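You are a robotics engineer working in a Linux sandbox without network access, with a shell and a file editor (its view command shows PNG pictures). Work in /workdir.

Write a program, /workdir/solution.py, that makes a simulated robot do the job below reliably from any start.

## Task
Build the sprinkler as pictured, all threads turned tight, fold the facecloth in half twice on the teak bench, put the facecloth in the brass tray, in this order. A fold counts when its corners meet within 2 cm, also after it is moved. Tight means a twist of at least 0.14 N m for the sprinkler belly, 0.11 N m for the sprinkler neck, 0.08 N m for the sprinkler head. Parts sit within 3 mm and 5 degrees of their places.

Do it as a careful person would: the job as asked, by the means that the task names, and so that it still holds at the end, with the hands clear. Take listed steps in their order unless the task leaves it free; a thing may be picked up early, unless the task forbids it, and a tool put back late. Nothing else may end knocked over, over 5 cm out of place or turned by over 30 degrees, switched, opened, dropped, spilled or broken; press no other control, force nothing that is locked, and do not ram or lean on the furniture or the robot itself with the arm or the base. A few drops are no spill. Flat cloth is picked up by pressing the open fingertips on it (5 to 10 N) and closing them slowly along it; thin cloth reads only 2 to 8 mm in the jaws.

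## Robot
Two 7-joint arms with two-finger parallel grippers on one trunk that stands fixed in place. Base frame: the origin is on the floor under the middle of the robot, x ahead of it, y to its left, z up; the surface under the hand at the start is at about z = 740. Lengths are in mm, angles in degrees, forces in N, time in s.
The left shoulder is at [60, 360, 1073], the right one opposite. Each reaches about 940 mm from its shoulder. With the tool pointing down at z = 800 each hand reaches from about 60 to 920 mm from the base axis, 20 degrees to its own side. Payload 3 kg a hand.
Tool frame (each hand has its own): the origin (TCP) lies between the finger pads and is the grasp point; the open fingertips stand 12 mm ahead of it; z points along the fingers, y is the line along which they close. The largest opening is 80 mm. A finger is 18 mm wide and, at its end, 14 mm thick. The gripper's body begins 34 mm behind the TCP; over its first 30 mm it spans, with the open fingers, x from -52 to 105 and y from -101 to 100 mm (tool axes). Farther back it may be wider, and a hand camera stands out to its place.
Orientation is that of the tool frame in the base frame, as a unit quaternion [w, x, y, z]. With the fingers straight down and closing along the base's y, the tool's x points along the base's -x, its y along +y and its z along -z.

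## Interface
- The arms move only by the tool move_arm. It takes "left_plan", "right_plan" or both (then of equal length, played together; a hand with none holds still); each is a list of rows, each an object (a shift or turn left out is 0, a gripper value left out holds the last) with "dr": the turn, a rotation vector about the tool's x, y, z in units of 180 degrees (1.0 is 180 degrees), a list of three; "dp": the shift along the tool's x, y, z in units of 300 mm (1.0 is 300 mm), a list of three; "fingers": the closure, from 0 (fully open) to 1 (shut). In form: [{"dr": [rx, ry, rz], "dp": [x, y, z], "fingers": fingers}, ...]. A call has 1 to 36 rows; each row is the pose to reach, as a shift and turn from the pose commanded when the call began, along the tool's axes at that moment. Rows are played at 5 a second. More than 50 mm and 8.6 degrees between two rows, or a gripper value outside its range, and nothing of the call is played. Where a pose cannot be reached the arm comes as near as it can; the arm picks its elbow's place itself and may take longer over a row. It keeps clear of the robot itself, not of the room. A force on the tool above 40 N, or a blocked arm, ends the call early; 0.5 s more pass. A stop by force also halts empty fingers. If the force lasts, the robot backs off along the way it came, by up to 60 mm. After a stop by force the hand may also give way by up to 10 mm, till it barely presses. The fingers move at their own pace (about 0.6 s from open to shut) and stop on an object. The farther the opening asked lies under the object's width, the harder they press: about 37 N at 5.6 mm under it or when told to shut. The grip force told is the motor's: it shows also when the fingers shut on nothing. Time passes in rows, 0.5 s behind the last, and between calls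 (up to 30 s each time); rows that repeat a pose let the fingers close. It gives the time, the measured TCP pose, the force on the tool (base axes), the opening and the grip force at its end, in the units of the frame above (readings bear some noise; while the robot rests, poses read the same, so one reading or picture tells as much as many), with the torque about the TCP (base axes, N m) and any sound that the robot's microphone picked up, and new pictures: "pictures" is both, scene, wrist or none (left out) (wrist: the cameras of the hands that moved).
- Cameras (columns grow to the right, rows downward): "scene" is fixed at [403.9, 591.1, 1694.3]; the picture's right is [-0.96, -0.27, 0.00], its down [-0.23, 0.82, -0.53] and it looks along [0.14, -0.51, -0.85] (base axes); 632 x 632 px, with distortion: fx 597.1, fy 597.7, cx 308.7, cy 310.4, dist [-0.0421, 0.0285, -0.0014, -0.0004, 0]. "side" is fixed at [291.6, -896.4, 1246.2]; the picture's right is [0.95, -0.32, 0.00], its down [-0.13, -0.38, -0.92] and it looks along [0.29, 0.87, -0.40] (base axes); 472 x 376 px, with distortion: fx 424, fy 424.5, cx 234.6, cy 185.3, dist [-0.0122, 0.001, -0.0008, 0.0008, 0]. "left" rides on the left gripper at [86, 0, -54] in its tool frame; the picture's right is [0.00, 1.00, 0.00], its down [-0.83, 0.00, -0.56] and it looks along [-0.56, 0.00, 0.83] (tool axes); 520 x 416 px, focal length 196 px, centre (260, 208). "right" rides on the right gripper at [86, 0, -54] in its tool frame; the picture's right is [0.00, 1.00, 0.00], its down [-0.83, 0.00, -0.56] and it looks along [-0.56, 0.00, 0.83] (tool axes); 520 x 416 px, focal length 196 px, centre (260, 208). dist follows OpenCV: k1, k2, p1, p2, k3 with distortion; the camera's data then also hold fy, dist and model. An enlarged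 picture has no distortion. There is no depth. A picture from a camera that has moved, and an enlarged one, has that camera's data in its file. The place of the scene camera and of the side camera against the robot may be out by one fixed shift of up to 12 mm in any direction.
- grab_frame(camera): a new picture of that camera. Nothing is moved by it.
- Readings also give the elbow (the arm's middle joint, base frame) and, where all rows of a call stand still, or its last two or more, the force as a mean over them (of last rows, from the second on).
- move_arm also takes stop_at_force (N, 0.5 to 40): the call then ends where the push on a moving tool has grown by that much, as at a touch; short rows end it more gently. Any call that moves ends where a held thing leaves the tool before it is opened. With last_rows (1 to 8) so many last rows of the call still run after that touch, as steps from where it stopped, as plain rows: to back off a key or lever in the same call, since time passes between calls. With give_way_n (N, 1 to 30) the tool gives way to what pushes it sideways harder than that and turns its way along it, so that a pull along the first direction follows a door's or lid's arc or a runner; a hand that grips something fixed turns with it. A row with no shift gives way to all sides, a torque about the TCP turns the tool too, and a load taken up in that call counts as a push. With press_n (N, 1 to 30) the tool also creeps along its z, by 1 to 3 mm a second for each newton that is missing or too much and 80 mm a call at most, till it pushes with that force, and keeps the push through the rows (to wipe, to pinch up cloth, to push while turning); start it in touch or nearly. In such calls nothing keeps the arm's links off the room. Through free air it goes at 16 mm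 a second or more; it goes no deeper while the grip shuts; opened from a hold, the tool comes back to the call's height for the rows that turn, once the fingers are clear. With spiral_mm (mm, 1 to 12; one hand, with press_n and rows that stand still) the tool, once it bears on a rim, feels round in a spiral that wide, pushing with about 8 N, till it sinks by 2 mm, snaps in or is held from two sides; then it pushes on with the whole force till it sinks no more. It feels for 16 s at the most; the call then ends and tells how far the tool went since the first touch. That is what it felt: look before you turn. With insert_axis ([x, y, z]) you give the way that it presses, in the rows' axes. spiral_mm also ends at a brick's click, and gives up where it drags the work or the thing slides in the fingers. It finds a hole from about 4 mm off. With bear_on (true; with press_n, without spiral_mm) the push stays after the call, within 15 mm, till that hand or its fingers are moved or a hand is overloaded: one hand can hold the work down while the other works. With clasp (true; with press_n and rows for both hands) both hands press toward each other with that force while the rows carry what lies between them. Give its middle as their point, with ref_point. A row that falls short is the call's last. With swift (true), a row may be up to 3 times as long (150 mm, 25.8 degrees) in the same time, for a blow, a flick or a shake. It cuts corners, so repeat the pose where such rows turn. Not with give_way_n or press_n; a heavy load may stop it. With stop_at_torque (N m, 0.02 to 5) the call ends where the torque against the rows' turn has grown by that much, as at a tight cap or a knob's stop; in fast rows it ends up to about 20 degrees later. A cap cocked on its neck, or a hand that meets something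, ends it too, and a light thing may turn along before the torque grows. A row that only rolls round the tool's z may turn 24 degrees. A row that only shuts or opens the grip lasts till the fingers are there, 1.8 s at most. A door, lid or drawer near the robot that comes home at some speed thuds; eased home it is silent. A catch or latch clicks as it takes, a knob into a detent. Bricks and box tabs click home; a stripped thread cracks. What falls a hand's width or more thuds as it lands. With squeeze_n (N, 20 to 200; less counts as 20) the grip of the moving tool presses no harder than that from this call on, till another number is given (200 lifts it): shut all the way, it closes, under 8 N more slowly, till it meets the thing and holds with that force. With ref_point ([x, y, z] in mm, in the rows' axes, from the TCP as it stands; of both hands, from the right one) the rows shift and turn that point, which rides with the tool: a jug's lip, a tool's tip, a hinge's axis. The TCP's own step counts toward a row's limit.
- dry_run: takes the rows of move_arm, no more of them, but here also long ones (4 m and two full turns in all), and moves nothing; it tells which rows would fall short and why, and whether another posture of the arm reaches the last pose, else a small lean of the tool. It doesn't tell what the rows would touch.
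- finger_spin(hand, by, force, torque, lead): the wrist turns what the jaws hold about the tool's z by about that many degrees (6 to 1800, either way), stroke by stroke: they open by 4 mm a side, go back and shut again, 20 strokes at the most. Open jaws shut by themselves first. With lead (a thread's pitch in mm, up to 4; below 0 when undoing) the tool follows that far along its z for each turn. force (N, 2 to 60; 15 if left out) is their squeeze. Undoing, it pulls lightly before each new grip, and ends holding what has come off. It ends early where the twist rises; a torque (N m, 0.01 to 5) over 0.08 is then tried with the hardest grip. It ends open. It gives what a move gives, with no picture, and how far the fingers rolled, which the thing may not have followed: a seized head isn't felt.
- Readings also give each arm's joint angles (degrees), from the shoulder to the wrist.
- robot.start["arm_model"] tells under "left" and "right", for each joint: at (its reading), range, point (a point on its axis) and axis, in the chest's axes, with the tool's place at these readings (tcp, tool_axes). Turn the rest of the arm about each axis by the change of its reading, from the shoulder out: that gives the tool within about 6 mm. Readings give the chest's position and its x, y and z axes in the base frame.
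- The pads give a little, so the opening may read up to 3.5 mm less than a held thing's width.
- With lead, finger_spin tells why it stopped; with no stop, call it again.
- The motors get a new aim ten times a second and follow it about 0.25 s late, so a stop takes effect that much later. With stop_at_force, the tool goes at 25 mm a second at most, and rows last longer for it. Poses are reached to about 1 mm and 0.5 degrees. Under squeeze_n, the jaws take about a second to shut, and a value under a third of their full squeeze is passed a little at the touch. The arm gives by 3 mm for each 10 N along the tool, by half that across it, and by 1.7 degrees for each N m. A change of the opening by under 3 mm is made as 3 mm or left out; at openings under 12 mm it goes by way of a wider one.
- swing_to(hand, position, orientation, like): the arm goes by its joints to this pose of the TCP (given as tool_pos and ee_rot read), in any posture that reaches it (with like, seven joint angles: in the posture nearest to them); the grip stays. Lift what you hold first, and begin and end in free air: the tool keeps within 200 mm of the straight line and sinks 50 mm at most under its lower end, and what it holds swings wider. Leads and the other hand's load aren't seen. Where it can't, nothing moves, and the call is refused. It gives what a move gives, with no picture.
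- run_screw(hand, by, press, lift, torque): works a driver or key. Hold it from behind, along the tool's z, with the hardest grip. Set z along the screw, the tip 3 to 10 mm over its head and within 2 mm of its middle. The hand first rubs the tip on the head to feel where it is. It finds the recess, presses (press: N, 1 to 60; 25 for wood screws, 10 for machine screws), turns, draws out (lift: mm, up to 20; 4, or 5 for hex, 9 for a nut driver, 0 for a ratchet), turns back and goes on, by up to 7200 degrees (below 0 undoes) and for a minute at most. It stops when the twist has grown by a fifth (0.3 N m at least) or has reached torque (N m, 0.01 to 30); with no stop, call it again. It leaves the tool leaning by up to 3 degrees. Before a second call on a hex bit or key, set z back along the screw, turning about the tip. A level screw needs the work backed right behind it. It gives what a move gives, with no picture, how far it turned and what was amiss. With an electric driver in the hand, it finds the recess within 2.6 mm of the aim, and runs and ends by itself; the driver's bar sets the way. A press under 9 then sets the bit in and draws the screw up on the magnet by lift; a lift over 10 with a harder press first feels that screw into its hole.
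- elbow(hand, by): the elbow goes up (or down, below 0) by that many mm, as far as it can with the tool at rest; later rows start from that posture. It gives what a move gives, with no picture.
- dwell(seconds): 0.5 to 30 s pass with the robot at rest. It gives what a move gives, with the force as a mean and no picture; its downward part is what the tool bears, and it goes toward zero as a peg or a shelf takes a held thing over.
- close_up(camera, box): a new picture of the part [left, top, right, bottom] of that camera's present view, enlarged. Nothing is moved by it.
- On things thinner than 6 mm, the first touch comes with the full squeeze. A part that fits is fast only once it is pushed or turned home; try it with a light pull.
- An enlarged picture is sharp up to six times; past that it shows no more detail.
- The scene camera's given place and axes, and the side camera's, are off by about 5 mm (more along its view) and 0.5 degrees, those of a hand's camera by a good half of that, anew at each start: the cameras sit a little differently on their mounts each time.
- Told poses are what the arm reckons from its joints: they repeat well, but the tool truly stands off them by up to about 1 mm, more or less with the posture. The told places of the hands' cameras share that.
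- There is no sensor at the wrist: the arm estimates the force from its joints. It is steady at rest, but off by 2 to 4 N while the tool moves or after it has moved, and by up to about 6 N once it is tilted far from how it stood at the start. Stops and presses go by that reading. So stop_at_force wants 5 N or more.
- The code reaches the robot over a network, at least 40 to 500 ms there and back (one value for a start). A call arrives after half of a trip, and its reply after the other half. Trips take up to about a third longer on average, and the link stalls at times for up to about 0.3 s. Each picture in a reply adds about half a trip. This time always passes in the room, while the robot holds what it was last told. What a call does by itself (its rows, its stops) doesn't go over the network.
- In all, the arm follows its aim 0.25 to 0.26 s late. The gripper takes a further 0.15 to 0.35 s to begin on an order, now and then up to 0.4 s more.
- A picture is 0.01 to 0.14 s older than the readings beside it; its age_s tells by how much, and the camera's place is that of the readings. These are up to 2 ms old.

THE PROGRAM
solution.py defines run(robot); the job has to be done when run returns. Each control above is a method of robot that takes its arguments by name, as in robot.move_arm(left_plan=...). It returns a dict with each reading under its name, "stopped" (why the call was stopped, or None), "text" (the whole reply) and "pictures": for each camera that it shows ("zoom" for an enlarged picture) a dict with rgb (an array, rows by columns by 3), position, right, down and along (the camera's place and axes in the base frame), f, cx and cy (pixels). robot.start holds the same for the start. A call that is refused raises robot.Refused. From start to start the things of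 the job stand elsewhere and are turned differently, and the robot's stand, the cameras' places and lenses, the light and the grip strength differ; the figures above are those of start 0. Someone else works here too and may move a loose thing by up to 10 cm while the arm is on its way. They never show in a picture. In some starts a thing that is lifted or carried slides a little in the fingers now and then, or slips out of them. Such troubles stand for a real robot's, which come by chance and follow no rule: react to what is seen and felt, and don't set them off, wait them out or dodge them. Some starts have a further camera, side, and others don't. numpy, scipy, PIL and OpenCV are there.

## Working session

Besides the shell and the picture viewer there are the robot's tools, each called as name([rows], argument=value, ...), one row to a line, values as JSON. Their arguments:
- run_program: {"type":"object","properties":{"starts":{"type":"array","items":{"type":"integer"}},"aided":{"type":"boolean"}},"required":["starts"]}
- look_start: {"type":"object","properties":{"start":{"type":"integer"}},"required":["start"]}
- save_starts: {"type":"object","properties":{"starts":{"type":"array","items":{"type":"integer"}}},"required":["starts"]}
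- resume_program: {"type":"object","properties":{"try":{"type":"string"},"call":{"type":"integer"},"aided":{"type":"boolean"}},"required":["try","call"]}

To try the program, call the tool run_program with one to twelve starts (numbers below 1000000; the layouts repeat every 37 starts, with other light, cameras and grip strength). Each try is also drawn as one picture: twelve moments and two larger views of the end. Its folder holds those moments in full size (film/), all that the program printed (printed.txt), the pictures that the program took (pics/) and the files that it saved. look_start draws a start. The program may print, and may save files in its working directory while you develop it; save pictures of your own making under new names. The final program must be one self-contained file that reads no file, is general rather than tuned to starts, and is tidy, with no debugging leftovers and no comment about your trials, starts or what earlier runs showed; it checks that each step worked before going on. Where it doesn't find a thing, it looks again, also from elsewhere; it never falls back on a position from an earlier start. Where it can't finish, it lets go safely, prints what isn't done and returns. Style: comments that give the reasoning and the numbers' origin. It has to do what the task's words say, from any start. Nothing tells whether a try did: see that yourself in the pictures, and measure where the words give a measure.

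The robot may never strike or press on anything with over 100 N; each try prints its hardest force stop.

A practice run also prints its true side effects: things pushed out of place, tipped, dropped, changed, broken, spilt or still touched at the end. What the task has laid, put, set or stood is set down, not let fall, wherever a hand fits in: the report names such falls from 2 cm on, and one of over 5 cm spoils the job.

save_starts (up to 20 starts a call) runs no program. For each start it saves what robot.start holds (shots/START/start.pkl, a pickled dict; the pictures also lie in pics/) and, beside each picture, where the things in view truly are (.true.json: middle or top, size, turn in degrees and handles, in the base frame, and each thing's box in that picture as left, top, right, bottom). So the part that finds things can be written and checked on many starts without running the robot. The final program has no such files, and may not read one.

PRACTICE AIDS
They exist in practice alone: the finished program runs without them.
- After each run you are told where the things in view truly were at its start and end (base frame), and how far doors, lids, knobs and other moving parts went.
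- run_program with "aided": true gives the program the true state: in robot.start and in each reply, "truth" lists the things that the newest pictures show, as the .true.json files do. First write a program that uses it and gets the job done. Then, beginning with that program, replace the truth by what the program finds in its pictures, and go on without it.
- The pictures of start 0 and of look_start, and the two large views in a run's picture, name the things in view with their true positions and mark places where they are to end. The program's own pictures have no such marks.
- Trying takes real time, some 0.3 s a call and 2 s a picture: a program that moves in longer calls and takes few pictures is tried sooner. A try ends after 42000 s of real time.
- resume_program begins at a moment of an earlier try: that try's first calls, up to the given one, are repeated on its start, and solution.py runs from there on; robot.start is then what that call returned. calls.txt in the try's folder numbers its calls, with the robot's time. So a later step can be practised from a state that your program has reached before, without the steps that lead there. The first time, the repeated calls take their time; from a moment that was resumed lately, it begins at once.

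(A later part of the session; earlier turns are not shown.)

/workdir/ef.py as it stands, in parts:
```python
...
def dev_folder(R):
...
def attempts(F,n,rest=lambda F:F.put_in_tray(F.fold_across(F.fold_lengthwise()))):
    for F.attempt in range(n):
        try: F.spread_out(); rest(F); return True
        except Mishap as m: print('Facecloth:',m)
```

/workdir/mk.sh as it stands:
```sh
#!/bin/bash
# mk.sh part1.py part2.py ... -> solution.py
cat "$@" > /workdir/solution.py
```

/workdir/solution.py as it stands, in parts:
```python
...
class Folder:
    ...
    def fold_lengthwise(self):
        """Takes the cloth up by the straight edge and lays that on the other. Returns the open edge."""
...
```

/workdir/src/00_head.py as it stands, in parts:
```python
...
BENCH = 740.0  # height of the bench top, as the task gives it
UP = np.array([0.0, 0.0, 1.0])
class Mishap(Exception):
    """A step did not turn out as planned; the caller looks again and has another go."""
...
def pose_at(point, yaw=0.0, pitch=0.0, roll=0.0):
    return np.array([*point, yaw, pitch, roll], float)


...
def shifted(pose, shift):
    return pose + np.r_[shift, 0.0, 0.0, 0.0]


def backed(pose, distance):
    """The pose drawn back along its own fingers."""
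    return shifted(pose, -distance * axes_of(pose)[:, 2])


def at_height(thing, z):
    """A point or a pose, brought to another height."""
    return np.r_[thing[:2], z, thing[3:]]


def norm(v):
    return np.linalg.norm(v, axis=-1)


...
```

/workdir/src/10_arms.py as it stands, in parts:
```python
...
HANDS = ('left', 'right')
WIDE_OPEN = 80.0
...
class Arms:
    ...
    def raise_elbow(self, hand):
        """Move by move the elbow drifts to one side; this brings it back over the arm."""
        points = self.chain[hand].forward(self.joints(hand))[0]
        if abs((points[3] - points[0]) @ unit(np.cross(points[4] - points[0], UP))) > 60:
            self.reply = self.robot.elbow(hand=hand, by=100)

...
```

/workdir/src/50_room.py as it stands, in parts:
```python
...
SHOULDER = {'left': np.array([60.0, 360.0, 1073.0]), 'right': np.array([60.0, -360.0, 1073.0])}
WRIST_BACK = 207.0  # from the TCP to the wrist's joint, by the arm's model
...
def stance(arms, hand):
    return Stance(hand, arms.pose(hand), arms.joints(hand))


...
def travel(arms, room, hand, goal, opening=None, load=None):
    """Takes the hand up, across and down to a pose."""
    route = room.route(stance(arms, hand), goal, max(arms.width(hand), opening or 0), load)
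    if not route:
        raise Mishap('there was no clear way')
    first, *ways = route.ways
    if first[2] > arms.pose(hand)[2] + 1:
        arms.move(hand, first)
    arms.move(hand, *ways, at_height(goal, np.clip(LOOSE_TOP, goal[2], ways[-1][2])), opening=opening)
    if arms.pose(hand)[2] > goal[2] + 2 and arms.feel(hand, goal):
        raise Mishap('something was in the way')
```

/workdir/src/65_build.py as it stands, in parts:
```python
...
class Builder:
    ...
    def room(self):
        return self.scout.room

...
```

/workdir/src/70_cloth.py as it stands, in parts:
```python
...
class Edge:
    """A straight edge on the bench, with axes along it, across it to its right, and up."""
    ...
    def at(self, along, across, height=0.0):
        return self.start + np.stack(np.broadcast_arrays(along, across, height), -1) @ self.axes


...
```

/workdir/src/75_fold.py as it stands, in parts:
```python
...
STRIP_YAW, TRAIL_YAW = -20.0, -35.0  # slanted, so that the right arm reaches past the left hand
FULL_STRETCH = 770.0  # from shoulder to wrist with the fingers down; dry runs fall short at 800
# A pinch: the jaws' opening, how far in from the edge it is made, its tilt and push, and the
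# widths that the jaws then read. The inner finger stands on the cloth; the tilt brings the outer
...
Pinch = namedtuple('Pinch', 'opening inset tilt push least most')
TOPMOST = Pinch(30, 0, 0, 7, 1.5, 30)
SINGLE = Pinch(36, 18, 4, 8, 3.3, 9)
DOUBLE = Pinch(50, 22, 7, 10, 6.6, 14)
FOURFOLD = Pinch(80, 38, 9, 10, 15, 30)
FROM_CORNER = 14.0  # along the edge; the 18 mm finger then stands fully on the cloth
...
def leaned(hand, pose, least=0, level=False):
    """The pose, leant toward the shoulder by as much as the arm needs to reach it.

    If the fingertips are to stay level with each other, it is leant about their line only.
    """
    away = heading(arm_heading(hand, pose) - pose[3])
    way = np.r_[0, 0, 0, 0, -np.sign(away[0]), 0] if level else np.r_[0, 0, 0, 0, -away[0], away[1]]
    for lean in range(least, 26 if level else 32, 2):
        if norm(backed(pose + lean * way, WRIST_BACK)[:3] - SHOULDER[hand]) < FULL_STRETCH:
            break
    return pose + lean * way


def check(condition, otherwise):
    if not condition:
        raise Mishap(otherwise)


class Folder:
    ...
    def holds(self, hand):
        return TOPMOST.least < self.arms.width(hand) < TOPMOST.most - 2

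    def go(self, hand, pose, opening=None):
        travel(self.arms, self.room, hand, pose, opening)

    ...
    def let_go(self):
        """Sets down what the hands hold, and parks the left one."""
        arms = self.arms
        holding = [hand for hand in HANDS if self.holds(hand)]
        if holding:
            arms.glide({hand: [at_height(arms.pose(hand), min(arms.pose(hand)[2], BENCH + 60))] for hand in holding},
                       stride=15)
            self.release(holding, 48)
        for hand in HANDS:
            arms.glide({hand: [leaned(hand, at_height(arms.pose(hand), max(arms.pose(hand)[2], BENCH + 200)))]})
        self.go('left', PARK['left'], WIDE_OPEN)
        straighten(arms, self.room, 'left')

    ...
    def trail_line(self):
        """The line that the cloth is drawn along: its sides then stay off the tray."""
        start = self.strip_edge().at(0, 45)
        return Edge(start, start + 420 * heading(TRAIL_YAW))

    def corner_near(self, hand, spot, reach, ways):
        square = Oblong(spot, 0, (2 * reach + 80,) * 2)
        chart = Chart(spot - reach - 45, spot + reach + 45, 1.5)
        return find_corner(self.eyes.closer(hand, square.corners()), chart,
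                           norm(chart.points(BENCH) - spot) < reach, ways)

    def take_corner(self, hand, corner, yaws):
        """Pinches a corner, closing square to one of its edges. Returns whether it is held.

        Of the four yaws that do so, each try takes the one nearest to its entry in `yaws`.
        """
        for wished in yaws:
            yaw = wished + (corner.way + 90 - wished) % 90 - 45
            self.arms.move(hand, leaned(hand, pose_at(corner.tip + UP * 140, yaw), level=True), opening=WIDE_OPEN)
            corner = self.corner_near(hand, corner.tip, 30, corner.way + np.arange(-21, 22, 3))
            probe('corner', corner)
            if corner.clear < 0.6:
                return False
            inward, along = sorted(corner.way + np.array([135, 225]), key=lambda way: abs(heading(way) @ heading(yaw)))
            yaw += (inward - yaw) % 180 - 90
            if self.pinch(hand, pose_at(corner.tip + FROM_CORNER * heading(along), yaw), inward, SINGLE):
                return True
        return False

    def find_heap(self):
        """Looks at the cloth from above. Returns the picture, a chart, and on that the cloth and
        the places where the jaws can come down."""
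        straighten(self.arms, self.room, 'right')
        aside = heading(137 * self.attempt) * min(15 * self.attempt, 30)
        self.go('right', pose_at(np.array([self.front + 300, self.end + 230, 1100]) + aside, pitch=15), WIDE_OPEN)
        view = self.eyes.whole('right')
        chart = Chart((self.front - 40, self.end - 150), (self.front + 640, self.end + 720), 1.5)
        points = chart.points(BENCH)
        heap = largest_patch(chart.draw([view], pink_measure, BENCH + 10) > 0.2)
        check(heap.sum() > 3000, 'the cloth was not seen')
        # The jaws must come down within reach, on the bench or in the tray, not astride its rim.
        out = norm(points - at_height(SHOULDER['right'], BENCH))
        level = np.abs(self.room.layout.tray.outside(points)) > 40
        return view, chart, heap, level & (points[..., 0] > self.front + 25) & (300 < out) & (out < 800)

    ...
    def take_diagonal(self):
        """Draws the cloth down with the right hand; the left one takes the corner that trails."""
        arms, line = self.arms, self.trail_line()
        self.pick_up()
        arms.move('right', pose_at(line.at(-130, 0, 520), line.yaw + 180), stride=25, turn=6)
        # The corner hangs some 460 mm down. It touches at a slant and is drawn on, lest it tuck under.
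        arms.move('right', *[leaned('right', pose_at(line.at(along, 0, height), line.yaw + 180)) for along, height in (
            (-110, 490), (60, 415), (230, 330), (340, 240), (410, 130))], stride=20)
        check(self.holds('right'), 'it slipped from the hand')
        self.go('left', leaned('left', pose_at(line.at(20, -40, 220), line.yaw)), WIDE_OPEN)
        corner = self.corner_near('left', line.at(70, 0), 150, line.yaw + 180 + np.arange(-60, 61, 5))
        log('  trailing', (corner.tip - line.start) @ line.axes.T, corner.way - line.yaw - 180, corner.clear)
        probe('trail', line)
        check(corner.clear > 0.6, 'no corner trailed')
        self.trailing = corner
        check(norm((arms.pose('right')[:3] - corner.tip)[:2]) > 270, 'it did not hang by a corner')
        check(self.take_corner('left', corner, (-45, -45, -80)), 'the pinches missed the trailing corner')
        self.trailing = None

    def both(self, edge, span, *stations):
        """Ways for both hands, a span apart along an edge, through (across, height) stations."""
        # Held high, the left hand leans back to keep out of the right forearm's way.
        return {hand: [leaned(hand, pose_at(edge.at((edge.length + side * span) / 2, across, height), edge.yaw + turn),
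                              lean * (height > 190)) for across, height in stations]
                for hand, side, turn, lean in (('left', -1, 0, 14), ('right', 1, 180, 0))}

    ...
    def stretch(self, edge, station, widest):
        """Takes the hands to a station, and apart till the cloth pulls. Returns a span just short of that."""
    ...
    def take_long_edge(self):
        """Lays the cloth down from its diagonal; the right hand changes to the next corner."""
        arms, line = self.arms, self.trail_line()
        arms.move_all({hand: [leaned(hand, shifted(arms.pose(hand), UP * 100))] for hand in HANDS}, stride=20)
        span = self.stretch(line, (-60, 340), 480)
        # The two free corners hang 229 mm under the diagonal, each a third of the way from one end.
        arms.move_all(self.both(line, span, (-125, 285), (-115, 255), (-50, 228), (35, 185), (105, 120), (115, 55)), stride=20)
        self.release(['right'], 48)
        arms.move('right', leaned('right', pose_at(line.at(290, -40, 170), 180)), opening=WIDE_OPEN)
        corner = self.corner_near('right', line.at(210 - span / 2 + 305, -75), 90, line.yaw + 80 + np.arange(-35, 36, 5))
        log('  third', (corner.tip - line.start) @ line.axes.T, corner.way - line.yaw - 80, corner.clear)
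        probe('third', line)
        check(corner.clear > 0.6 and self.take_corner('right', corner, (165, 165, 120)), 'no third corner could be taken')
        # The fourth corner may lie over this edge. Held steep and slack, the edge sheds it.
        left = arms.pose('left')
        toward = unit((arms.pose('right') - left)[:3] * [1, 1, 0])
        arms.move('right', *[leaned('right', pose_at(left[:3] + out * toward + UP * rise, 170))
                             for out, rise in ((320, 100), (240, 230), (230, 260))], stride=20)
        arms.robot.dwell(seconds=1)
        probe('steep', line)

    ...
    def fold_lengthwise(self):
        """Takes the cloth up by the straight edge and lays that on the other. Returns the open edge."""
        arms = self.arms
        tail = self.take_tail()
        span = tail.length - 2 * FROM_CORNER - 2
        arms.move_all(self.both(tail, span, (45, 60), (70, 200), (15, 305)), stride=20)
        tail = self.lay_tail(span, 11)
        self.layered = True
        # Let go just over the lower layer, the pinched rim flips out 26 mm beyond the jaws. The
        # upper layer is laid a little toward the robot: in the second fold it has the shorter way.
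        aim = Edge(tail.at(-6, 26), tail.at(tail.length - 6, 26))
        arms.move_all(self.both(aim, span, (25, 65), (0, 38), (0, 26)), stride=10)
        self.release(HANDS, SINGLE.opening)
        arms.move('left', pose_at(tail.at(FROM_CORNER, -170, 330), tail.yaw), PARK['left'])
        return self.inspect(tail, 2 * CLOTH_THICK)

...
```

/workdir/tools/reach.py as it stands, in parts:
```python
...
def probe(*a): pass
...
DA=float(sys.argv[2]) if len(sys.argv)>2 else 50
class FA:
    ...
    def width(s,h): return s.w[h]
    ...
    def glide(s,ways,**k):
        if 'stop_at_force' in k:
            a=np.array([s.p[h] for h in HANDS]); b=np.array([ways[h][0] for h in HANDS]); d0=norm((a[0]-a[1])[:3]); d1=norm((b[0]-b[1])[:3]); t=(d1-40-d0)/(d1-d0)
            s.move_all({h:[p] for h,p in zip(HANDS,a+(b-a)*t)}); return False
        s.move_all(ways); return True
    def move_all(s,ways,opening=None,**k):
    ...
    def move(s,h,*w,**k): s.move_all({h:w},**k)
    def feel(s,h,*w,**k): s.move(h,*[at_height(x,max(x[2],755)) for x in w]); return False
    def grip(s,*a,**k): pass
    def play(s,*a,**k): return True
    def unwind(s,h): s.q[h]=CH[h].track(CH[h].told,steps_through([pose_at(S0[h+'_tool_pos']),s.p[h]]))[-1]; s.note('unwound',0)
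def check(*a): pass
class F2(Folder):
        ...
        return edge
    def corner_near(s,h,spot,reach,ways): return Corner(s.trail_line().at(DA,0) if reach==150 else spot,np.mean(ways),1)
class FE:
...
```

```bash
cd /workdir && python3 - <<'E'
s=open('/workdir/src/75_fold.py').read()
def rep(a,b):
    global s
    assert s.count(a)==1,(s.count(a),a); s=s.replace(a,b)
rep("""FULL_STRETCH = 770.0  # from shoulder to wrist with the fingers down; dry runs fall short at 800
""","""REACH = (350.0, 770.0)  # from shoulder to wrist, with 30 mm to spare at the elbow's two ends
""")
rep("""SINGLE = Pinch(36, 18, 4, 8, 3.3, 9)
""","""LOOSE = Pinch(50, 21, 3, 8, 3.3, 28)
SINGLE = Pinch(44, 18, 3, 8, 3.3, 9)
""")
rep("FOURFOLD = Pinch(80, 38, 9, 10, 15, 30)","FOURFOLD = Pinch(80, 36, 9, 10, 15, 28)")
rep('''"""The pose, leant toward the shoulder by as much as the arm needs to reach it.
''','''"""The pose, leant toward the shoulder, or away from it, as far as the arm needs to reach it.
''')
rep("""    for lean in range(least, 26 if level else 32, 2):
        if norm(backed(pose + lean * way, WRIST_BACK)[:3] - SHOULDER[hand]) < FULL_STRETCH:
            break
    return pose + lean * way
""","""    leanings = [pose + lean * way for lean in sorted(range(-20, 26 if level else 32, 2), key=lambda lean: abs(lean - least))]
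    stretches = np.array([norm(backed(leaning, WRIST_BACK)[:3] - SHOULDER[hand]) for leaning in leanings])
    return leanings[np.abs(stretches - stretches.clip(*REACH)).argmin()]
""")
rep("""        for hand in HANDS:
            arms.glide({hand: [leaned(hand, at_height(arms.pose(hand), max(arms.pose(hand)[2], BENCH + 200)))]})
        self.go""","""        for hand, aside in (('right', -60), ('left', 60)):  # up and apart, as far as they get
            pose = shifted(arms.pose(hand), [0, aside * (arms.pose(hand)[2] < 1000), 0])
            arms.glide({hand: [leaned(hand, at_height(pose, max(pose[2], BENCH + 200)))]})
        self.go""")
rep("pose_at(corner.tip + UP * 140, yaw)","pose_at(corner.tip + UP * 100, yaw)")
rep("""            if corner.clear < 0.6:
                return False""","""            if corner.clear < 0.5:
                return False""")
rep("yaw), inward, SINGLE):\n                return True","yaw), inward, LOOSE):\n                return True")
rep("""(-110, 490), (60, 415), (230, 330), (340, 240), (410, 130))], stride=20)
        check(self.holds('right'), 'it slipped from the hand')
        self.go('left', leaned('left', pose_at(line.at(20, -40, 220), line.yaw)), WIDE_OPEN)
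        corner = self.corner_near('left', line.at(70, 0), 150, line.yaw + 180 + np.arange(-60, 61, 5))""",
"""(-110, 490), (60, 415), (230, 330), (350, 250), (410, 190))], stride=20)
        check(self.holds('right'), 'it slipped from the hand')
        arms.raise_elbow('right')
        # The left hand comes in low and leaning back, under the right elbow.
        self.go('left', leaned('left', pose_at(line.at(0, -220, 200), line.yaw), 20), WIDE_OPEN)
        arms.move('left', leaned('left', pose_at(line.at(0, -20, 190), line.yaw), 20))
        corner = self.corner_near('left', line.at(70, 30), 150, line.yaw + 180 + np.arange(-70, 71, 5))""")
rep("check(corner.clear > 0.6, 'no corner trailed')","check(corner.clear > 0.5, 'no corner trailed')")
rep("for hand, side, turn, lean in (('left', -1, 0, 14), ('right', 1, 180, 0))}","for hand, side, turn, lean in (('left', -1, 0, 18), ('right', 1, 180, 0))}")
rep("""        arms, line = self.arms, self.trail_line()
        arms.move_all({hand: [leaned(hand, shifted(arms.pose(hand), UP * 100))] for hand in HANDS}, stride=20)
        span = self.stretch(line, (-60, 340), 480)
        # The two free corners hang 229 mm under the diagonal, each a third of the way from one end.
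        arms.move_all(self.both(line, span, (-125, 285), (-115, 255), (-50, 228), (35, 185), (105, 120), (115, 55)), stride=20)
""","""        arms, line = self.arms, self.trail_line()
        span = line.length  # the diagonal less the two pinches; on the bias the cloth stretches easily
        arms.move('left', leaned('left', shifted(arms.pose('left'), UP * 70)), stride=20)
        arms.move_all(self.both(line, span, (-40, 300), (-125, 280)), stride=20)
        probe('stretched', line)
        # The two free corners hang 200 mm under the diagonal, each a third of the way from one end.
        arms.move_all(self.both(line, span, (-115, 235), (-50, 205), (35, 165), (100, 110), (110, 55)), stride=20)
        check(all(map(self.holds, HANDS)), 'it slipped from a hand')
""")
rep("line.at(210 - span / 2 + 305, -75)","line.at(300, -75)")
rep("aim = Edge(tail.at(-6, 26), tail.at(tail.length - 6, 26))","aim = Edge(tail.at(-6, 29), tail.at(tail.length - 6, 29))")
rep("(300 < out) & (out < 800)","(290 < out) & (out < 800)")
open('/workdir/src/75_fold.py','w').write(s)
s=open('/workdir/src/50_room.py').read()
rep("""    route = room.route(stance(arms, hand), goal, max(arms.width(hand), opening or 0), load)
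    if not route:
        raise Mishap('there was no clear way')
""","""    widest = max(arms.width(hand), opening or 0)
    route = room.route(stance(arms, hand), goal, widest, load)
    if not route:
        arms.raise_elbow(hand)
        route = room.route(stance(arms, hand), goal, widest, load)
    if not route:
        raise Mishap('there was no clear way')
""")
open('/workdir/src/50_room.py','w').write(s)
s=open('/workdir/tools/reach.py').read()
rep("    def grip(s,*a,**k): pass\n","    def grip(s,*a,**k): pass\n    def raise_elbow(s,h): pass\n")
rep("s.trail_line().at(DA,0)","s.trail_line().at(DA,100)")
open('/workdir/tools/reach.py','w').write(s)
E
python3 tools/reach.py all | grep -v '{}' | grep -v "^[0-9]* {'hand': (3., 'let_go[^:]*$" | cut -c1-330
```

```text
4 {'unwound': (0, 'put_in_tray', 590, 360, 1093, 590, -360, 1093)}
6 {'unwound': (0, 'put_in_tray', 590, 360, 1093, 590, -360, 1093)}
8 {'unwound': (0, 'put_in_tray', 590, 360, 1093, 590, -360, 1093)}
10 {'hand': (30, 'let_go', 530, 234, 1010, 628, -329, 999), 'unwound': (0, 'put_in_tray', 590, 360, 1093, 590, -360, 1093)}
13 {'hand': (30, 'let_go', 530, 234, 1010, 628, -329, 999), 'unwound': (0, 'put_in_tray', 590, 360, 1093, 590, -360, 1093)}
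18 {'unwound': (0, 'put_in_tray', 590, 360, 1093, 590, -360, 1093)}
20 {'hand': (30, 'let_go', 530, 234, 1010, 628, -329, 999), 'unwound': (0, 'put_in_tray', 590, 360, 1093, 590, -360, 1093)}
21 {'unwound': (0, 'put_in_tray', 590, 360, 1093, 590, -360, 1093)}
27 {'unwound': (0, 'put_in_tray', 590, 360, 1093, 590, -360, 1093)}
34 {'unwound': (0, 'put_in_tray', 590, 360, 1093, 590, -360, 1093)}
```

```bash
cd /workdir && cat > e11.py <<'E'
@guarded
def run(R):
    F=dev_folder(R); attempts(F,3,lambda F:F.fold_lengthwise())
E
./mk.sh src/*.py dev.py ef.py e11.py && python3 -c "import ast;ast.parse(open('solution.py').read())"
```

```text
(no output)
```

run_program(starts=[28,10,25,4,5,3], aided=true)

```text
start 28: the program ran to its end; ended at 454 s after 165 calls; force stops 0; side effects: none; picture: runs/040_start28/film.png
truly, at the start (base frame, mm): sprinkler foot middle [608.0, 149.0, 769.0], turned -88.0 degrees; sieve thimble middle [441.0, 326.0, 752.0], turned 93.0 degrees; petal collar middle [500.0, 202.0, 755.0], turned 129.0 degrees; sprinkler belly middle [706.0, 241.0, 776.0], turned -84.0 degrees; sprinkler neck middle [602.0, 255.0, 761.0], turned 78.0 degrees; sprinkler head middle [527.0, 62.0, 753.0], turned 100.0 degrees; facecloth middle [663.0, -466.0, 762.0], its own corners [[642.0, -361.0, 770.0], [731.0, -375.0, 743.0], [721.0, -416.0, 749.0], [546.0, -491.0, 748.0]], 26% lying open; teak bench top [783.0, 78.0, 740.0], turned -90.0 degrees; towel tray top [603.0, -103.0, 744.0], turned -104.0 degrees; sprinkler board middle [586.0, 211.0, 745.0], turned -88.0 degrees; brass tray middle [603.0, -103.0, 749.0], turned -104.0 degrees; sprinkler leaflet middle [904.0, 132.0, 873.0], turned -94.0 degrees
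truly, at the end (base frame, mm): sprinkler foot middle [608.0, 149.0, 769.0], turned -88.0 degrees; sieve thimble middle [441.0, 326.0, 752.0], turned 93.0 degrees; petal collar middle [500.0, 202.0, 755.0], turned 129.0 degrees; sprinkler belly middle [706.0, 241.0, 776.0], turned -84.0 degrees; sprinkler neck middle [602.0, 255.0, 761.0], turned 78.0 degrees; sprinkler head middle [527.0, 62.0, 753.0], turned 100.0 degrees; facecloth middle [617.0, -374.0, 747.0], its own corners [[826.0, -365.0, 743.0], [821.0, -362.0, 756.0], [439.0, -283.0, 757.0], [460.0, -288.0, 743.0]], 52% lying open; teak bench top [783.0, 78.0, 740.0], turned -90.0 degrees; towel tray top [603.0, -103.0, 744.0], turned -104.0 degrees; brass tray middle [603.0, -103.0, 749.0], turned -104.0 degrees; sprinkler board middle [586.0, 211.0, 745.0], turned -88.0 degrees
Facecloth: it slipped from a hand
Facecloth: a pose was out of reach

start 10: the program ran to its end; ended at 474 s after 176 calls; force stops 0; side effects: face towel is still touched; picture: runs/040_start10/film.png
truly, at the start (base frame, mm): sprinkler foot middle [508.0, 195.0, 769.0], turned -90.0 degrees; sieve thimble middle [374.0, 358.0, 762.0], turned 14.0 degrees; petal collar middle [423.0, 178.0, 755.0], turned 12.0 degrees; sprinkler belly middle [605.0, 258.0, 776.0], turned 52.0 degrees; sprinkler neck middle [510.0, 294.0, 761.0], turned -36.0 degrees; sprinkler head middle [374.0, 280.0, 763.0], turned -147.0 degrees; facecloth middle [660.0, -343.0, 761.0], its own corners [[595.0, -261.0, 769.0], [679.0, -233.0, 743.0], [692.0, -277.0, 746.0], [563.0, -405.0, 745.0]], 27% lying open; teak bench top [683.0, 128.0, 740.0], turned -90.0 degrees; towel tray top [525.0, -38.0, 744.0], turned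 -89.0 degrees; sprinkler board middle [488.0, 257.0, 745.0], turned -90.0 degrees; brass tray middle [525.0, -38.0, 749.0], turned -89.0 degrees; sprinkler leaflet middle [797.0, 40.0, 873.0], turned -95.0 degrees
truly, at the end (base frame, mm): sprinkler foot middle [508.0, 195.0, 769.0], turned -90.0 degrees; sieve thimble middle [374.0, 358.0, 762.0], turned 14.0 degrees; petal collar middle [423.0, 178.0, 755.0], turned 12.0 degrees; sprinkler belly middle [605.0, 258.0, 776.0], turned 52.0 degrees; sprinkler neck middle [510.0, 294.0, 761.0], turned -36.0 degrees; sprinkler head middle [374.0, 280.0, 763.0], turned -147.0 degrees; facecloth middle [567.0, -284.0, 987.0], its own corners [[729.0, -334.0, 1035.0], [709.0, -360.0, 850.0], [541.0, -285.0, 904.0], [359.0, -212.0, 1044.0]], 18% lying open; teak bench top [683.0, 128.0, 740.0], turned -90.0 degrees; towel tray top [525.0, -38.0, 744.0], turned -89.0 degrees; brass tray middle [525.0, -38.0, 749.0], turned -89.0 degrees; sprinkler leaflet middle [797.0, 40.0, 873.0], turned -95.0 degrees
Facecloth: its edge did not come to lie straight
Facecloth: no third corner could be taken
Facecloth: its edge did not come to lie straight

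start 25: the program ran to its end; ended at 200 s after 82 calls; force stops 0; side effects: none; picture: runs/040_start25/film.png
truly, at the start (base frame, mm): sprinkler foot middle [484.0, 198.0, 769.0], turned -126.0 degrees; sieve thimble middle [329.0, 326.0, 762.0], turned -64.0 degrees; petal collar middle [319.0, 159.0, 755.0], turned 60.0 degrees; sprinkler belly middle [508.0, 325.0, 786.0], turned -86.0 degrees; sprinkler neck middle [432.0, 328.0, 761.0], turned -98.0 degrees; sprinkler head middle [343.0, 236.0, 763.0], turned -142.0 degrees; facecloth middle [603.0, -352.0, 760.0], its own corners [[580.0, -253.0, 772.0], [670.0, -261.0, 743.0], [661.0, -296.0, 749.0], [484.0, -370.0, 751.0]], 28% lying open; teak bench top [633.0, 128.0, 740.0], turned -90.0 degrees; towel tray top [448.0, -40.0, 744.0], turned -74.0 degrees; sprinkler leaflet middle [780.0, 196.0, 873.0], turned -76.0 degrees; sprinkler board middle [412.0, 263.0, 745.0], turned -86.0 degrees; brass tray middle [448.0, -40.0, 749.0], turned -74.0 degrees
truly, at the end (base frame, mm): sprinkler foot middle [484.0, 198.0, 769.0], turned -126.0 degrees; sieve thimble middle [329.0, 326.0, 762.0], turned -64.0 degrees; petal collar middle [319.0, 159.0, 755.0], turned 60.0 degrees; sprinkler belly middle [508.0, 325.0, 786.0], turned -86.0 degrees; sprinkler neck middle [432.0, 328.0, 761.0], turned -98.0 degrees; sprinkler head middle [343.0, 236.0, 763.0], turned -142.0 degrees; facecloth middle [499.0, -388.0, 750.0], its own corners [[695.0, -414.0, 743.0], [691.0, -377.0, 763.0], [322.0, -334.0, 751.0], [343.0, -341.0, 743.0]], 46% lying open; teak bench top [633.0, 128.0, 740.0], turned -90.0 degrees; towel tray top [448.0, -40.0, 744.0], turned -74.0 degrees; sprinkler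 leaflet middle [780.0, 196.0, 873.0], turned -76.0 degrees; sprinkler board middle [412.0, 263.0, 745.0], turned -86.0 degrees; brass tray middle [448.0, -40.0, 749.0], turned -74.0 degrees

start 4: the program ran to its end; ended at 222 s after 82 calls; force stops 0; side effects: none; picture: runs/040_start4/film.png
truly, at the start (base frame, mm): sprinkler foot middle [492.0, 117.0, 769.0], turned -73.0 degrees; sieve thimble middle [352.0, 147.0, 752.0], turned -178.0 degrees; petal collar middle [316.0, 86.0, 745.0], turned -83.0 degrees; sprinkler belly middle [499.0, 199.0, 776.0], turned -107.0 degrees; sprinkler neck middle [566.0, 136.0, 761.0], turned 146.0 degrees; sprinkler head middle [383.0, 317.0, 755.0], turned 179.0 degrees; facecloth middle [583.0, -523.0, 760.0], its own corners [[561.0, -424.0, 773.0], [649.0, -425.0, 743.0], [645.0, -484.0, 747.0], [464.0, -555.0, 746.0]], 29% lying open; teak bench top [683.0, 28.0, 740.0], turned -90.0 degrees; towel tray top [462.0, -83.0, 744.0], turned -91.0 degrees; sprinkler board middle [509.0, 153.0, 745.0], turned -89.0 degrees; brass tray middle [462.0, -83.0, 749.0], turned -91.0 degrees; sprinkler leaflet middle [817.0, 83.0, 873.0], turned -84.0 degrees
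truly, at the end (base frame, mm): sprinkler foot middle [492.0, 117.0, 769.0], turned -73.0 degrees; sieve thimble middle [352.0, 147.0, 752.0], turned -178.0 degrees; petal collar middle [316.0, 86.0, 745.0], turned -83.0 degrees; sprinkler belly middle [499.0, 199.0, 776.0], turned -107.0 degrees; sprinkler neck middle [566.0, 136.0, 761.0], turned 146.0 degrees; sprinkler head middle [383.0, 317.0, 755.0], turned 179.0 degrees; facecloth middle [508.0, -404.0, 747.0], its own corners [[718.0, -406.0, 743.0], [707.0, -393.0, 748.0], [336.0, -298.0, 751.0], [339.0, -288.0, 743.0]], 51% lying open; teak bench top [683.0, 28.0, 740.0], turned -90.0 degrees; towel tray top [462.0, -83.0, 744.0], turned -91.0 degrees; brass tray middle [462.0, -83.0, 749.0], turned -91.0 degrees; sprinkler board middle [509.0, 153.0, 745.0], turned -89.0 degrees; sprinkler leaflet middle [817.0, 83.0, 873.0], turned -84.0 degrees

start 5: the program ran to its end; ended at 218 s after 82 calls; force stops 0; side effects: none; picture: runs/040_start5/film.png
truly, at the start (base frame, mm): sprinkler foot middle [505.0, 362.0, 769.0], turned -36.0 degrees; sieve thimble middle [390.0, 397.0, 762.0], turned -58.0 degrees; petal collar middle [365.0, 320.0, 755.0], turned 34.0 degrees; sprinkler belly middle [569.0, 269.0, 776.0], turned 14.0 degrees; sprinkler neck middle [384.0, 253.0, 761.0], turned 13.0 degrees; sprinkler head middle [302.0, 299.0, 763.0], turned -170.0 degrees; facecloth middle [597.0, -373.0, 760.0], its own corners [[558.0, -281.0, 775.0], [651.0, -269.0, 743.0], [641.0, -330.0, 765.0], [481.0, -411.0, 747.0]], 30% lying open; teak bench top [633.0, 178.0, 740.0], turned -90.0 degrees; towel tray top [452.0, 57.0, 744.0], turned -87.0 degrees; sprinkler leaflet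 middle [764.0, 133.0, 873.0], turned -81.0 degrees; sprinkler board middle [438.0, 307.0, 745.0], turned -90.0 degrees; brass tray middle [452.0, 57.0, 749.0], turned -87.0 degrees
truly, at the end (base frame, mm): sprinkler foot middle [505.0, 362.0, 769.0], turned -36.0 degrees; sieve thimble middle [390.0, 397.0, 762.0], turned -58.0 degrees; petal collar middle [365.0, 320.0, 755.0], turned 34.0 degrees; sprinkler belly middle [569.0, 269.0, 776.0], turned 14.0 degrees; sprinkler neck middle [384.0, 253.0, 761.0], turned 13.0 degrees; sprinkler head middle [302.0, 299.0, 763.0], turned -170.0 degrees; facecloth middle [524.0, -275.0, 746.0], its own corners [[734.0, -282.0, 743.0], [726.0, -269.0, 748.0], [357.0, -151.0, 749.0], [359.0, -152.0, 744.0]], 52% lying open; teak bench top [633.0, 178.0, 740.0], turned -90.0 degrees; towel tray top [452.0, 57.0, 744.0], turned -87.0 degrees; sprinkler board middle [438.0, 307.0, 745.0], turned -90.0 degrees; sprinkler leaflet middle [764.0, 133.0, 873.0], turned -81.0 degrees; brass tray middle [452.0, 57.0, 749.0], turned -87.0 degrees

start 3: the program ran to its end; ended at 383 s after 147 calls; force stops 0; side effects: face towel is still touched; picture: runs/040_start3/film.png
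truly, at the start (base frame, mm): sprinkler foot middle [574.0, 222.0, 769.0], turned 83.0 degrees; sieve thimble middle [436.0, 353.0, 762.0], turned -24.0 degrees; petal collar middle [395.0, 175.0, 751.0], turned -55.0 degrees; sprinkler belly middle [660.0, 301.0, 776.0], turned -102.0 degrees; sprinkler neck middle [514.0, 320.0, 761.0], turned -154.0 degrees; sprinkler head middle [405.0, 266.0, 763.0], turned -143.0 degrees; facecloth middle [720.0, -393.0, 761.0], its own corners [[650.0, -307.0, 765.0], [737.0, -280.0, 743.0], [749.0, -327.0, 748.0], [624.0, -464.0, 745.0]], 27% lying open; teak bench top [733.0, 128.0, 740.0], turned -90.0 degrees; towel tray top [544.0, -35.0, 744.0], turned -72.0 degrees; sprinkler board middle [550.0, 270.0, 745.0], turned -89.0 degrees; brass tray middle [544.0, -35.0, 749.0], turned -72.0 degrees; sprinkler leaflet middle [862.0, 198.0, 873.0], turned -86.0 degrees
truly, at the end (base frame, mm): sprinkler foot middle [574.0, 222.0, 769.0], turned 83.0 degrees; sieve thimble middle [436.0, 353.0, 762.0], turned -24.0 degrees; petal collar middle [395.0, 175.0, 751.0], turned -55.0 degrees; sprinkler belly middle [660.0, 301.0, 776.0], turned -102.0 degrees; sprinkler neck middle [514.0, 320.0, 761.0], turned -154.0 degrees; sprinkler head middle [405.0, 266.0, 763.0], turned -143.0 degrees; facecloth middle [437.0, -417.0, 756.0], its own corners [[397.0, -344.0, 743.0], [316.0, -336.0, 781.0], [599.0, -431.0, 752.0], [468.0, -531.0, 751.0]], 33% lying open; teak bench top [733.0, 128.0, 740.0], turned -90.0 degrees; towel tray top [544.0, -35.0, 744.0], turned -72.0 degrees; brass tray middle [544.0, -35.0, 749.0], turned -72.0 degrees
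Facecloth: its edge did not come to lie straight
Facecloth: no third corner could be taken
Facecloth: no third corner could be taken
```

```bash
cd /workdir && ls && wc -l src/*.py
```

```text
base.py
dev.py
e1.py
e10.py
e11.py
e12.py
e2.py
e3.py
e4.py
e5.py
e6.py
e7.py
e8.py
e9.py
ec.py
ef.py
kin.py
mk.sh
old
old_70_cloth_037.txt
old_75_fold_035.txt
old_75_fold_037.txt
pics
runs
shots
solution.py
src
start0
tools
v
    82 src/00_head.py
    64 src/08_chain.py
   129 src/10_arms.py
   116 src/20_view.py
   190 src/30_shapes.py
    79 src/35_fit.py
   153 src/40_bench.py
   109 src/45_search.py
   135 src/50_room.py
   135 src/55_scout.py
   160 src/60_plan.py
   252 src/65_build.py
    84 src/70_cloth.py
   426 src/75_fold.py
  2114 total
```

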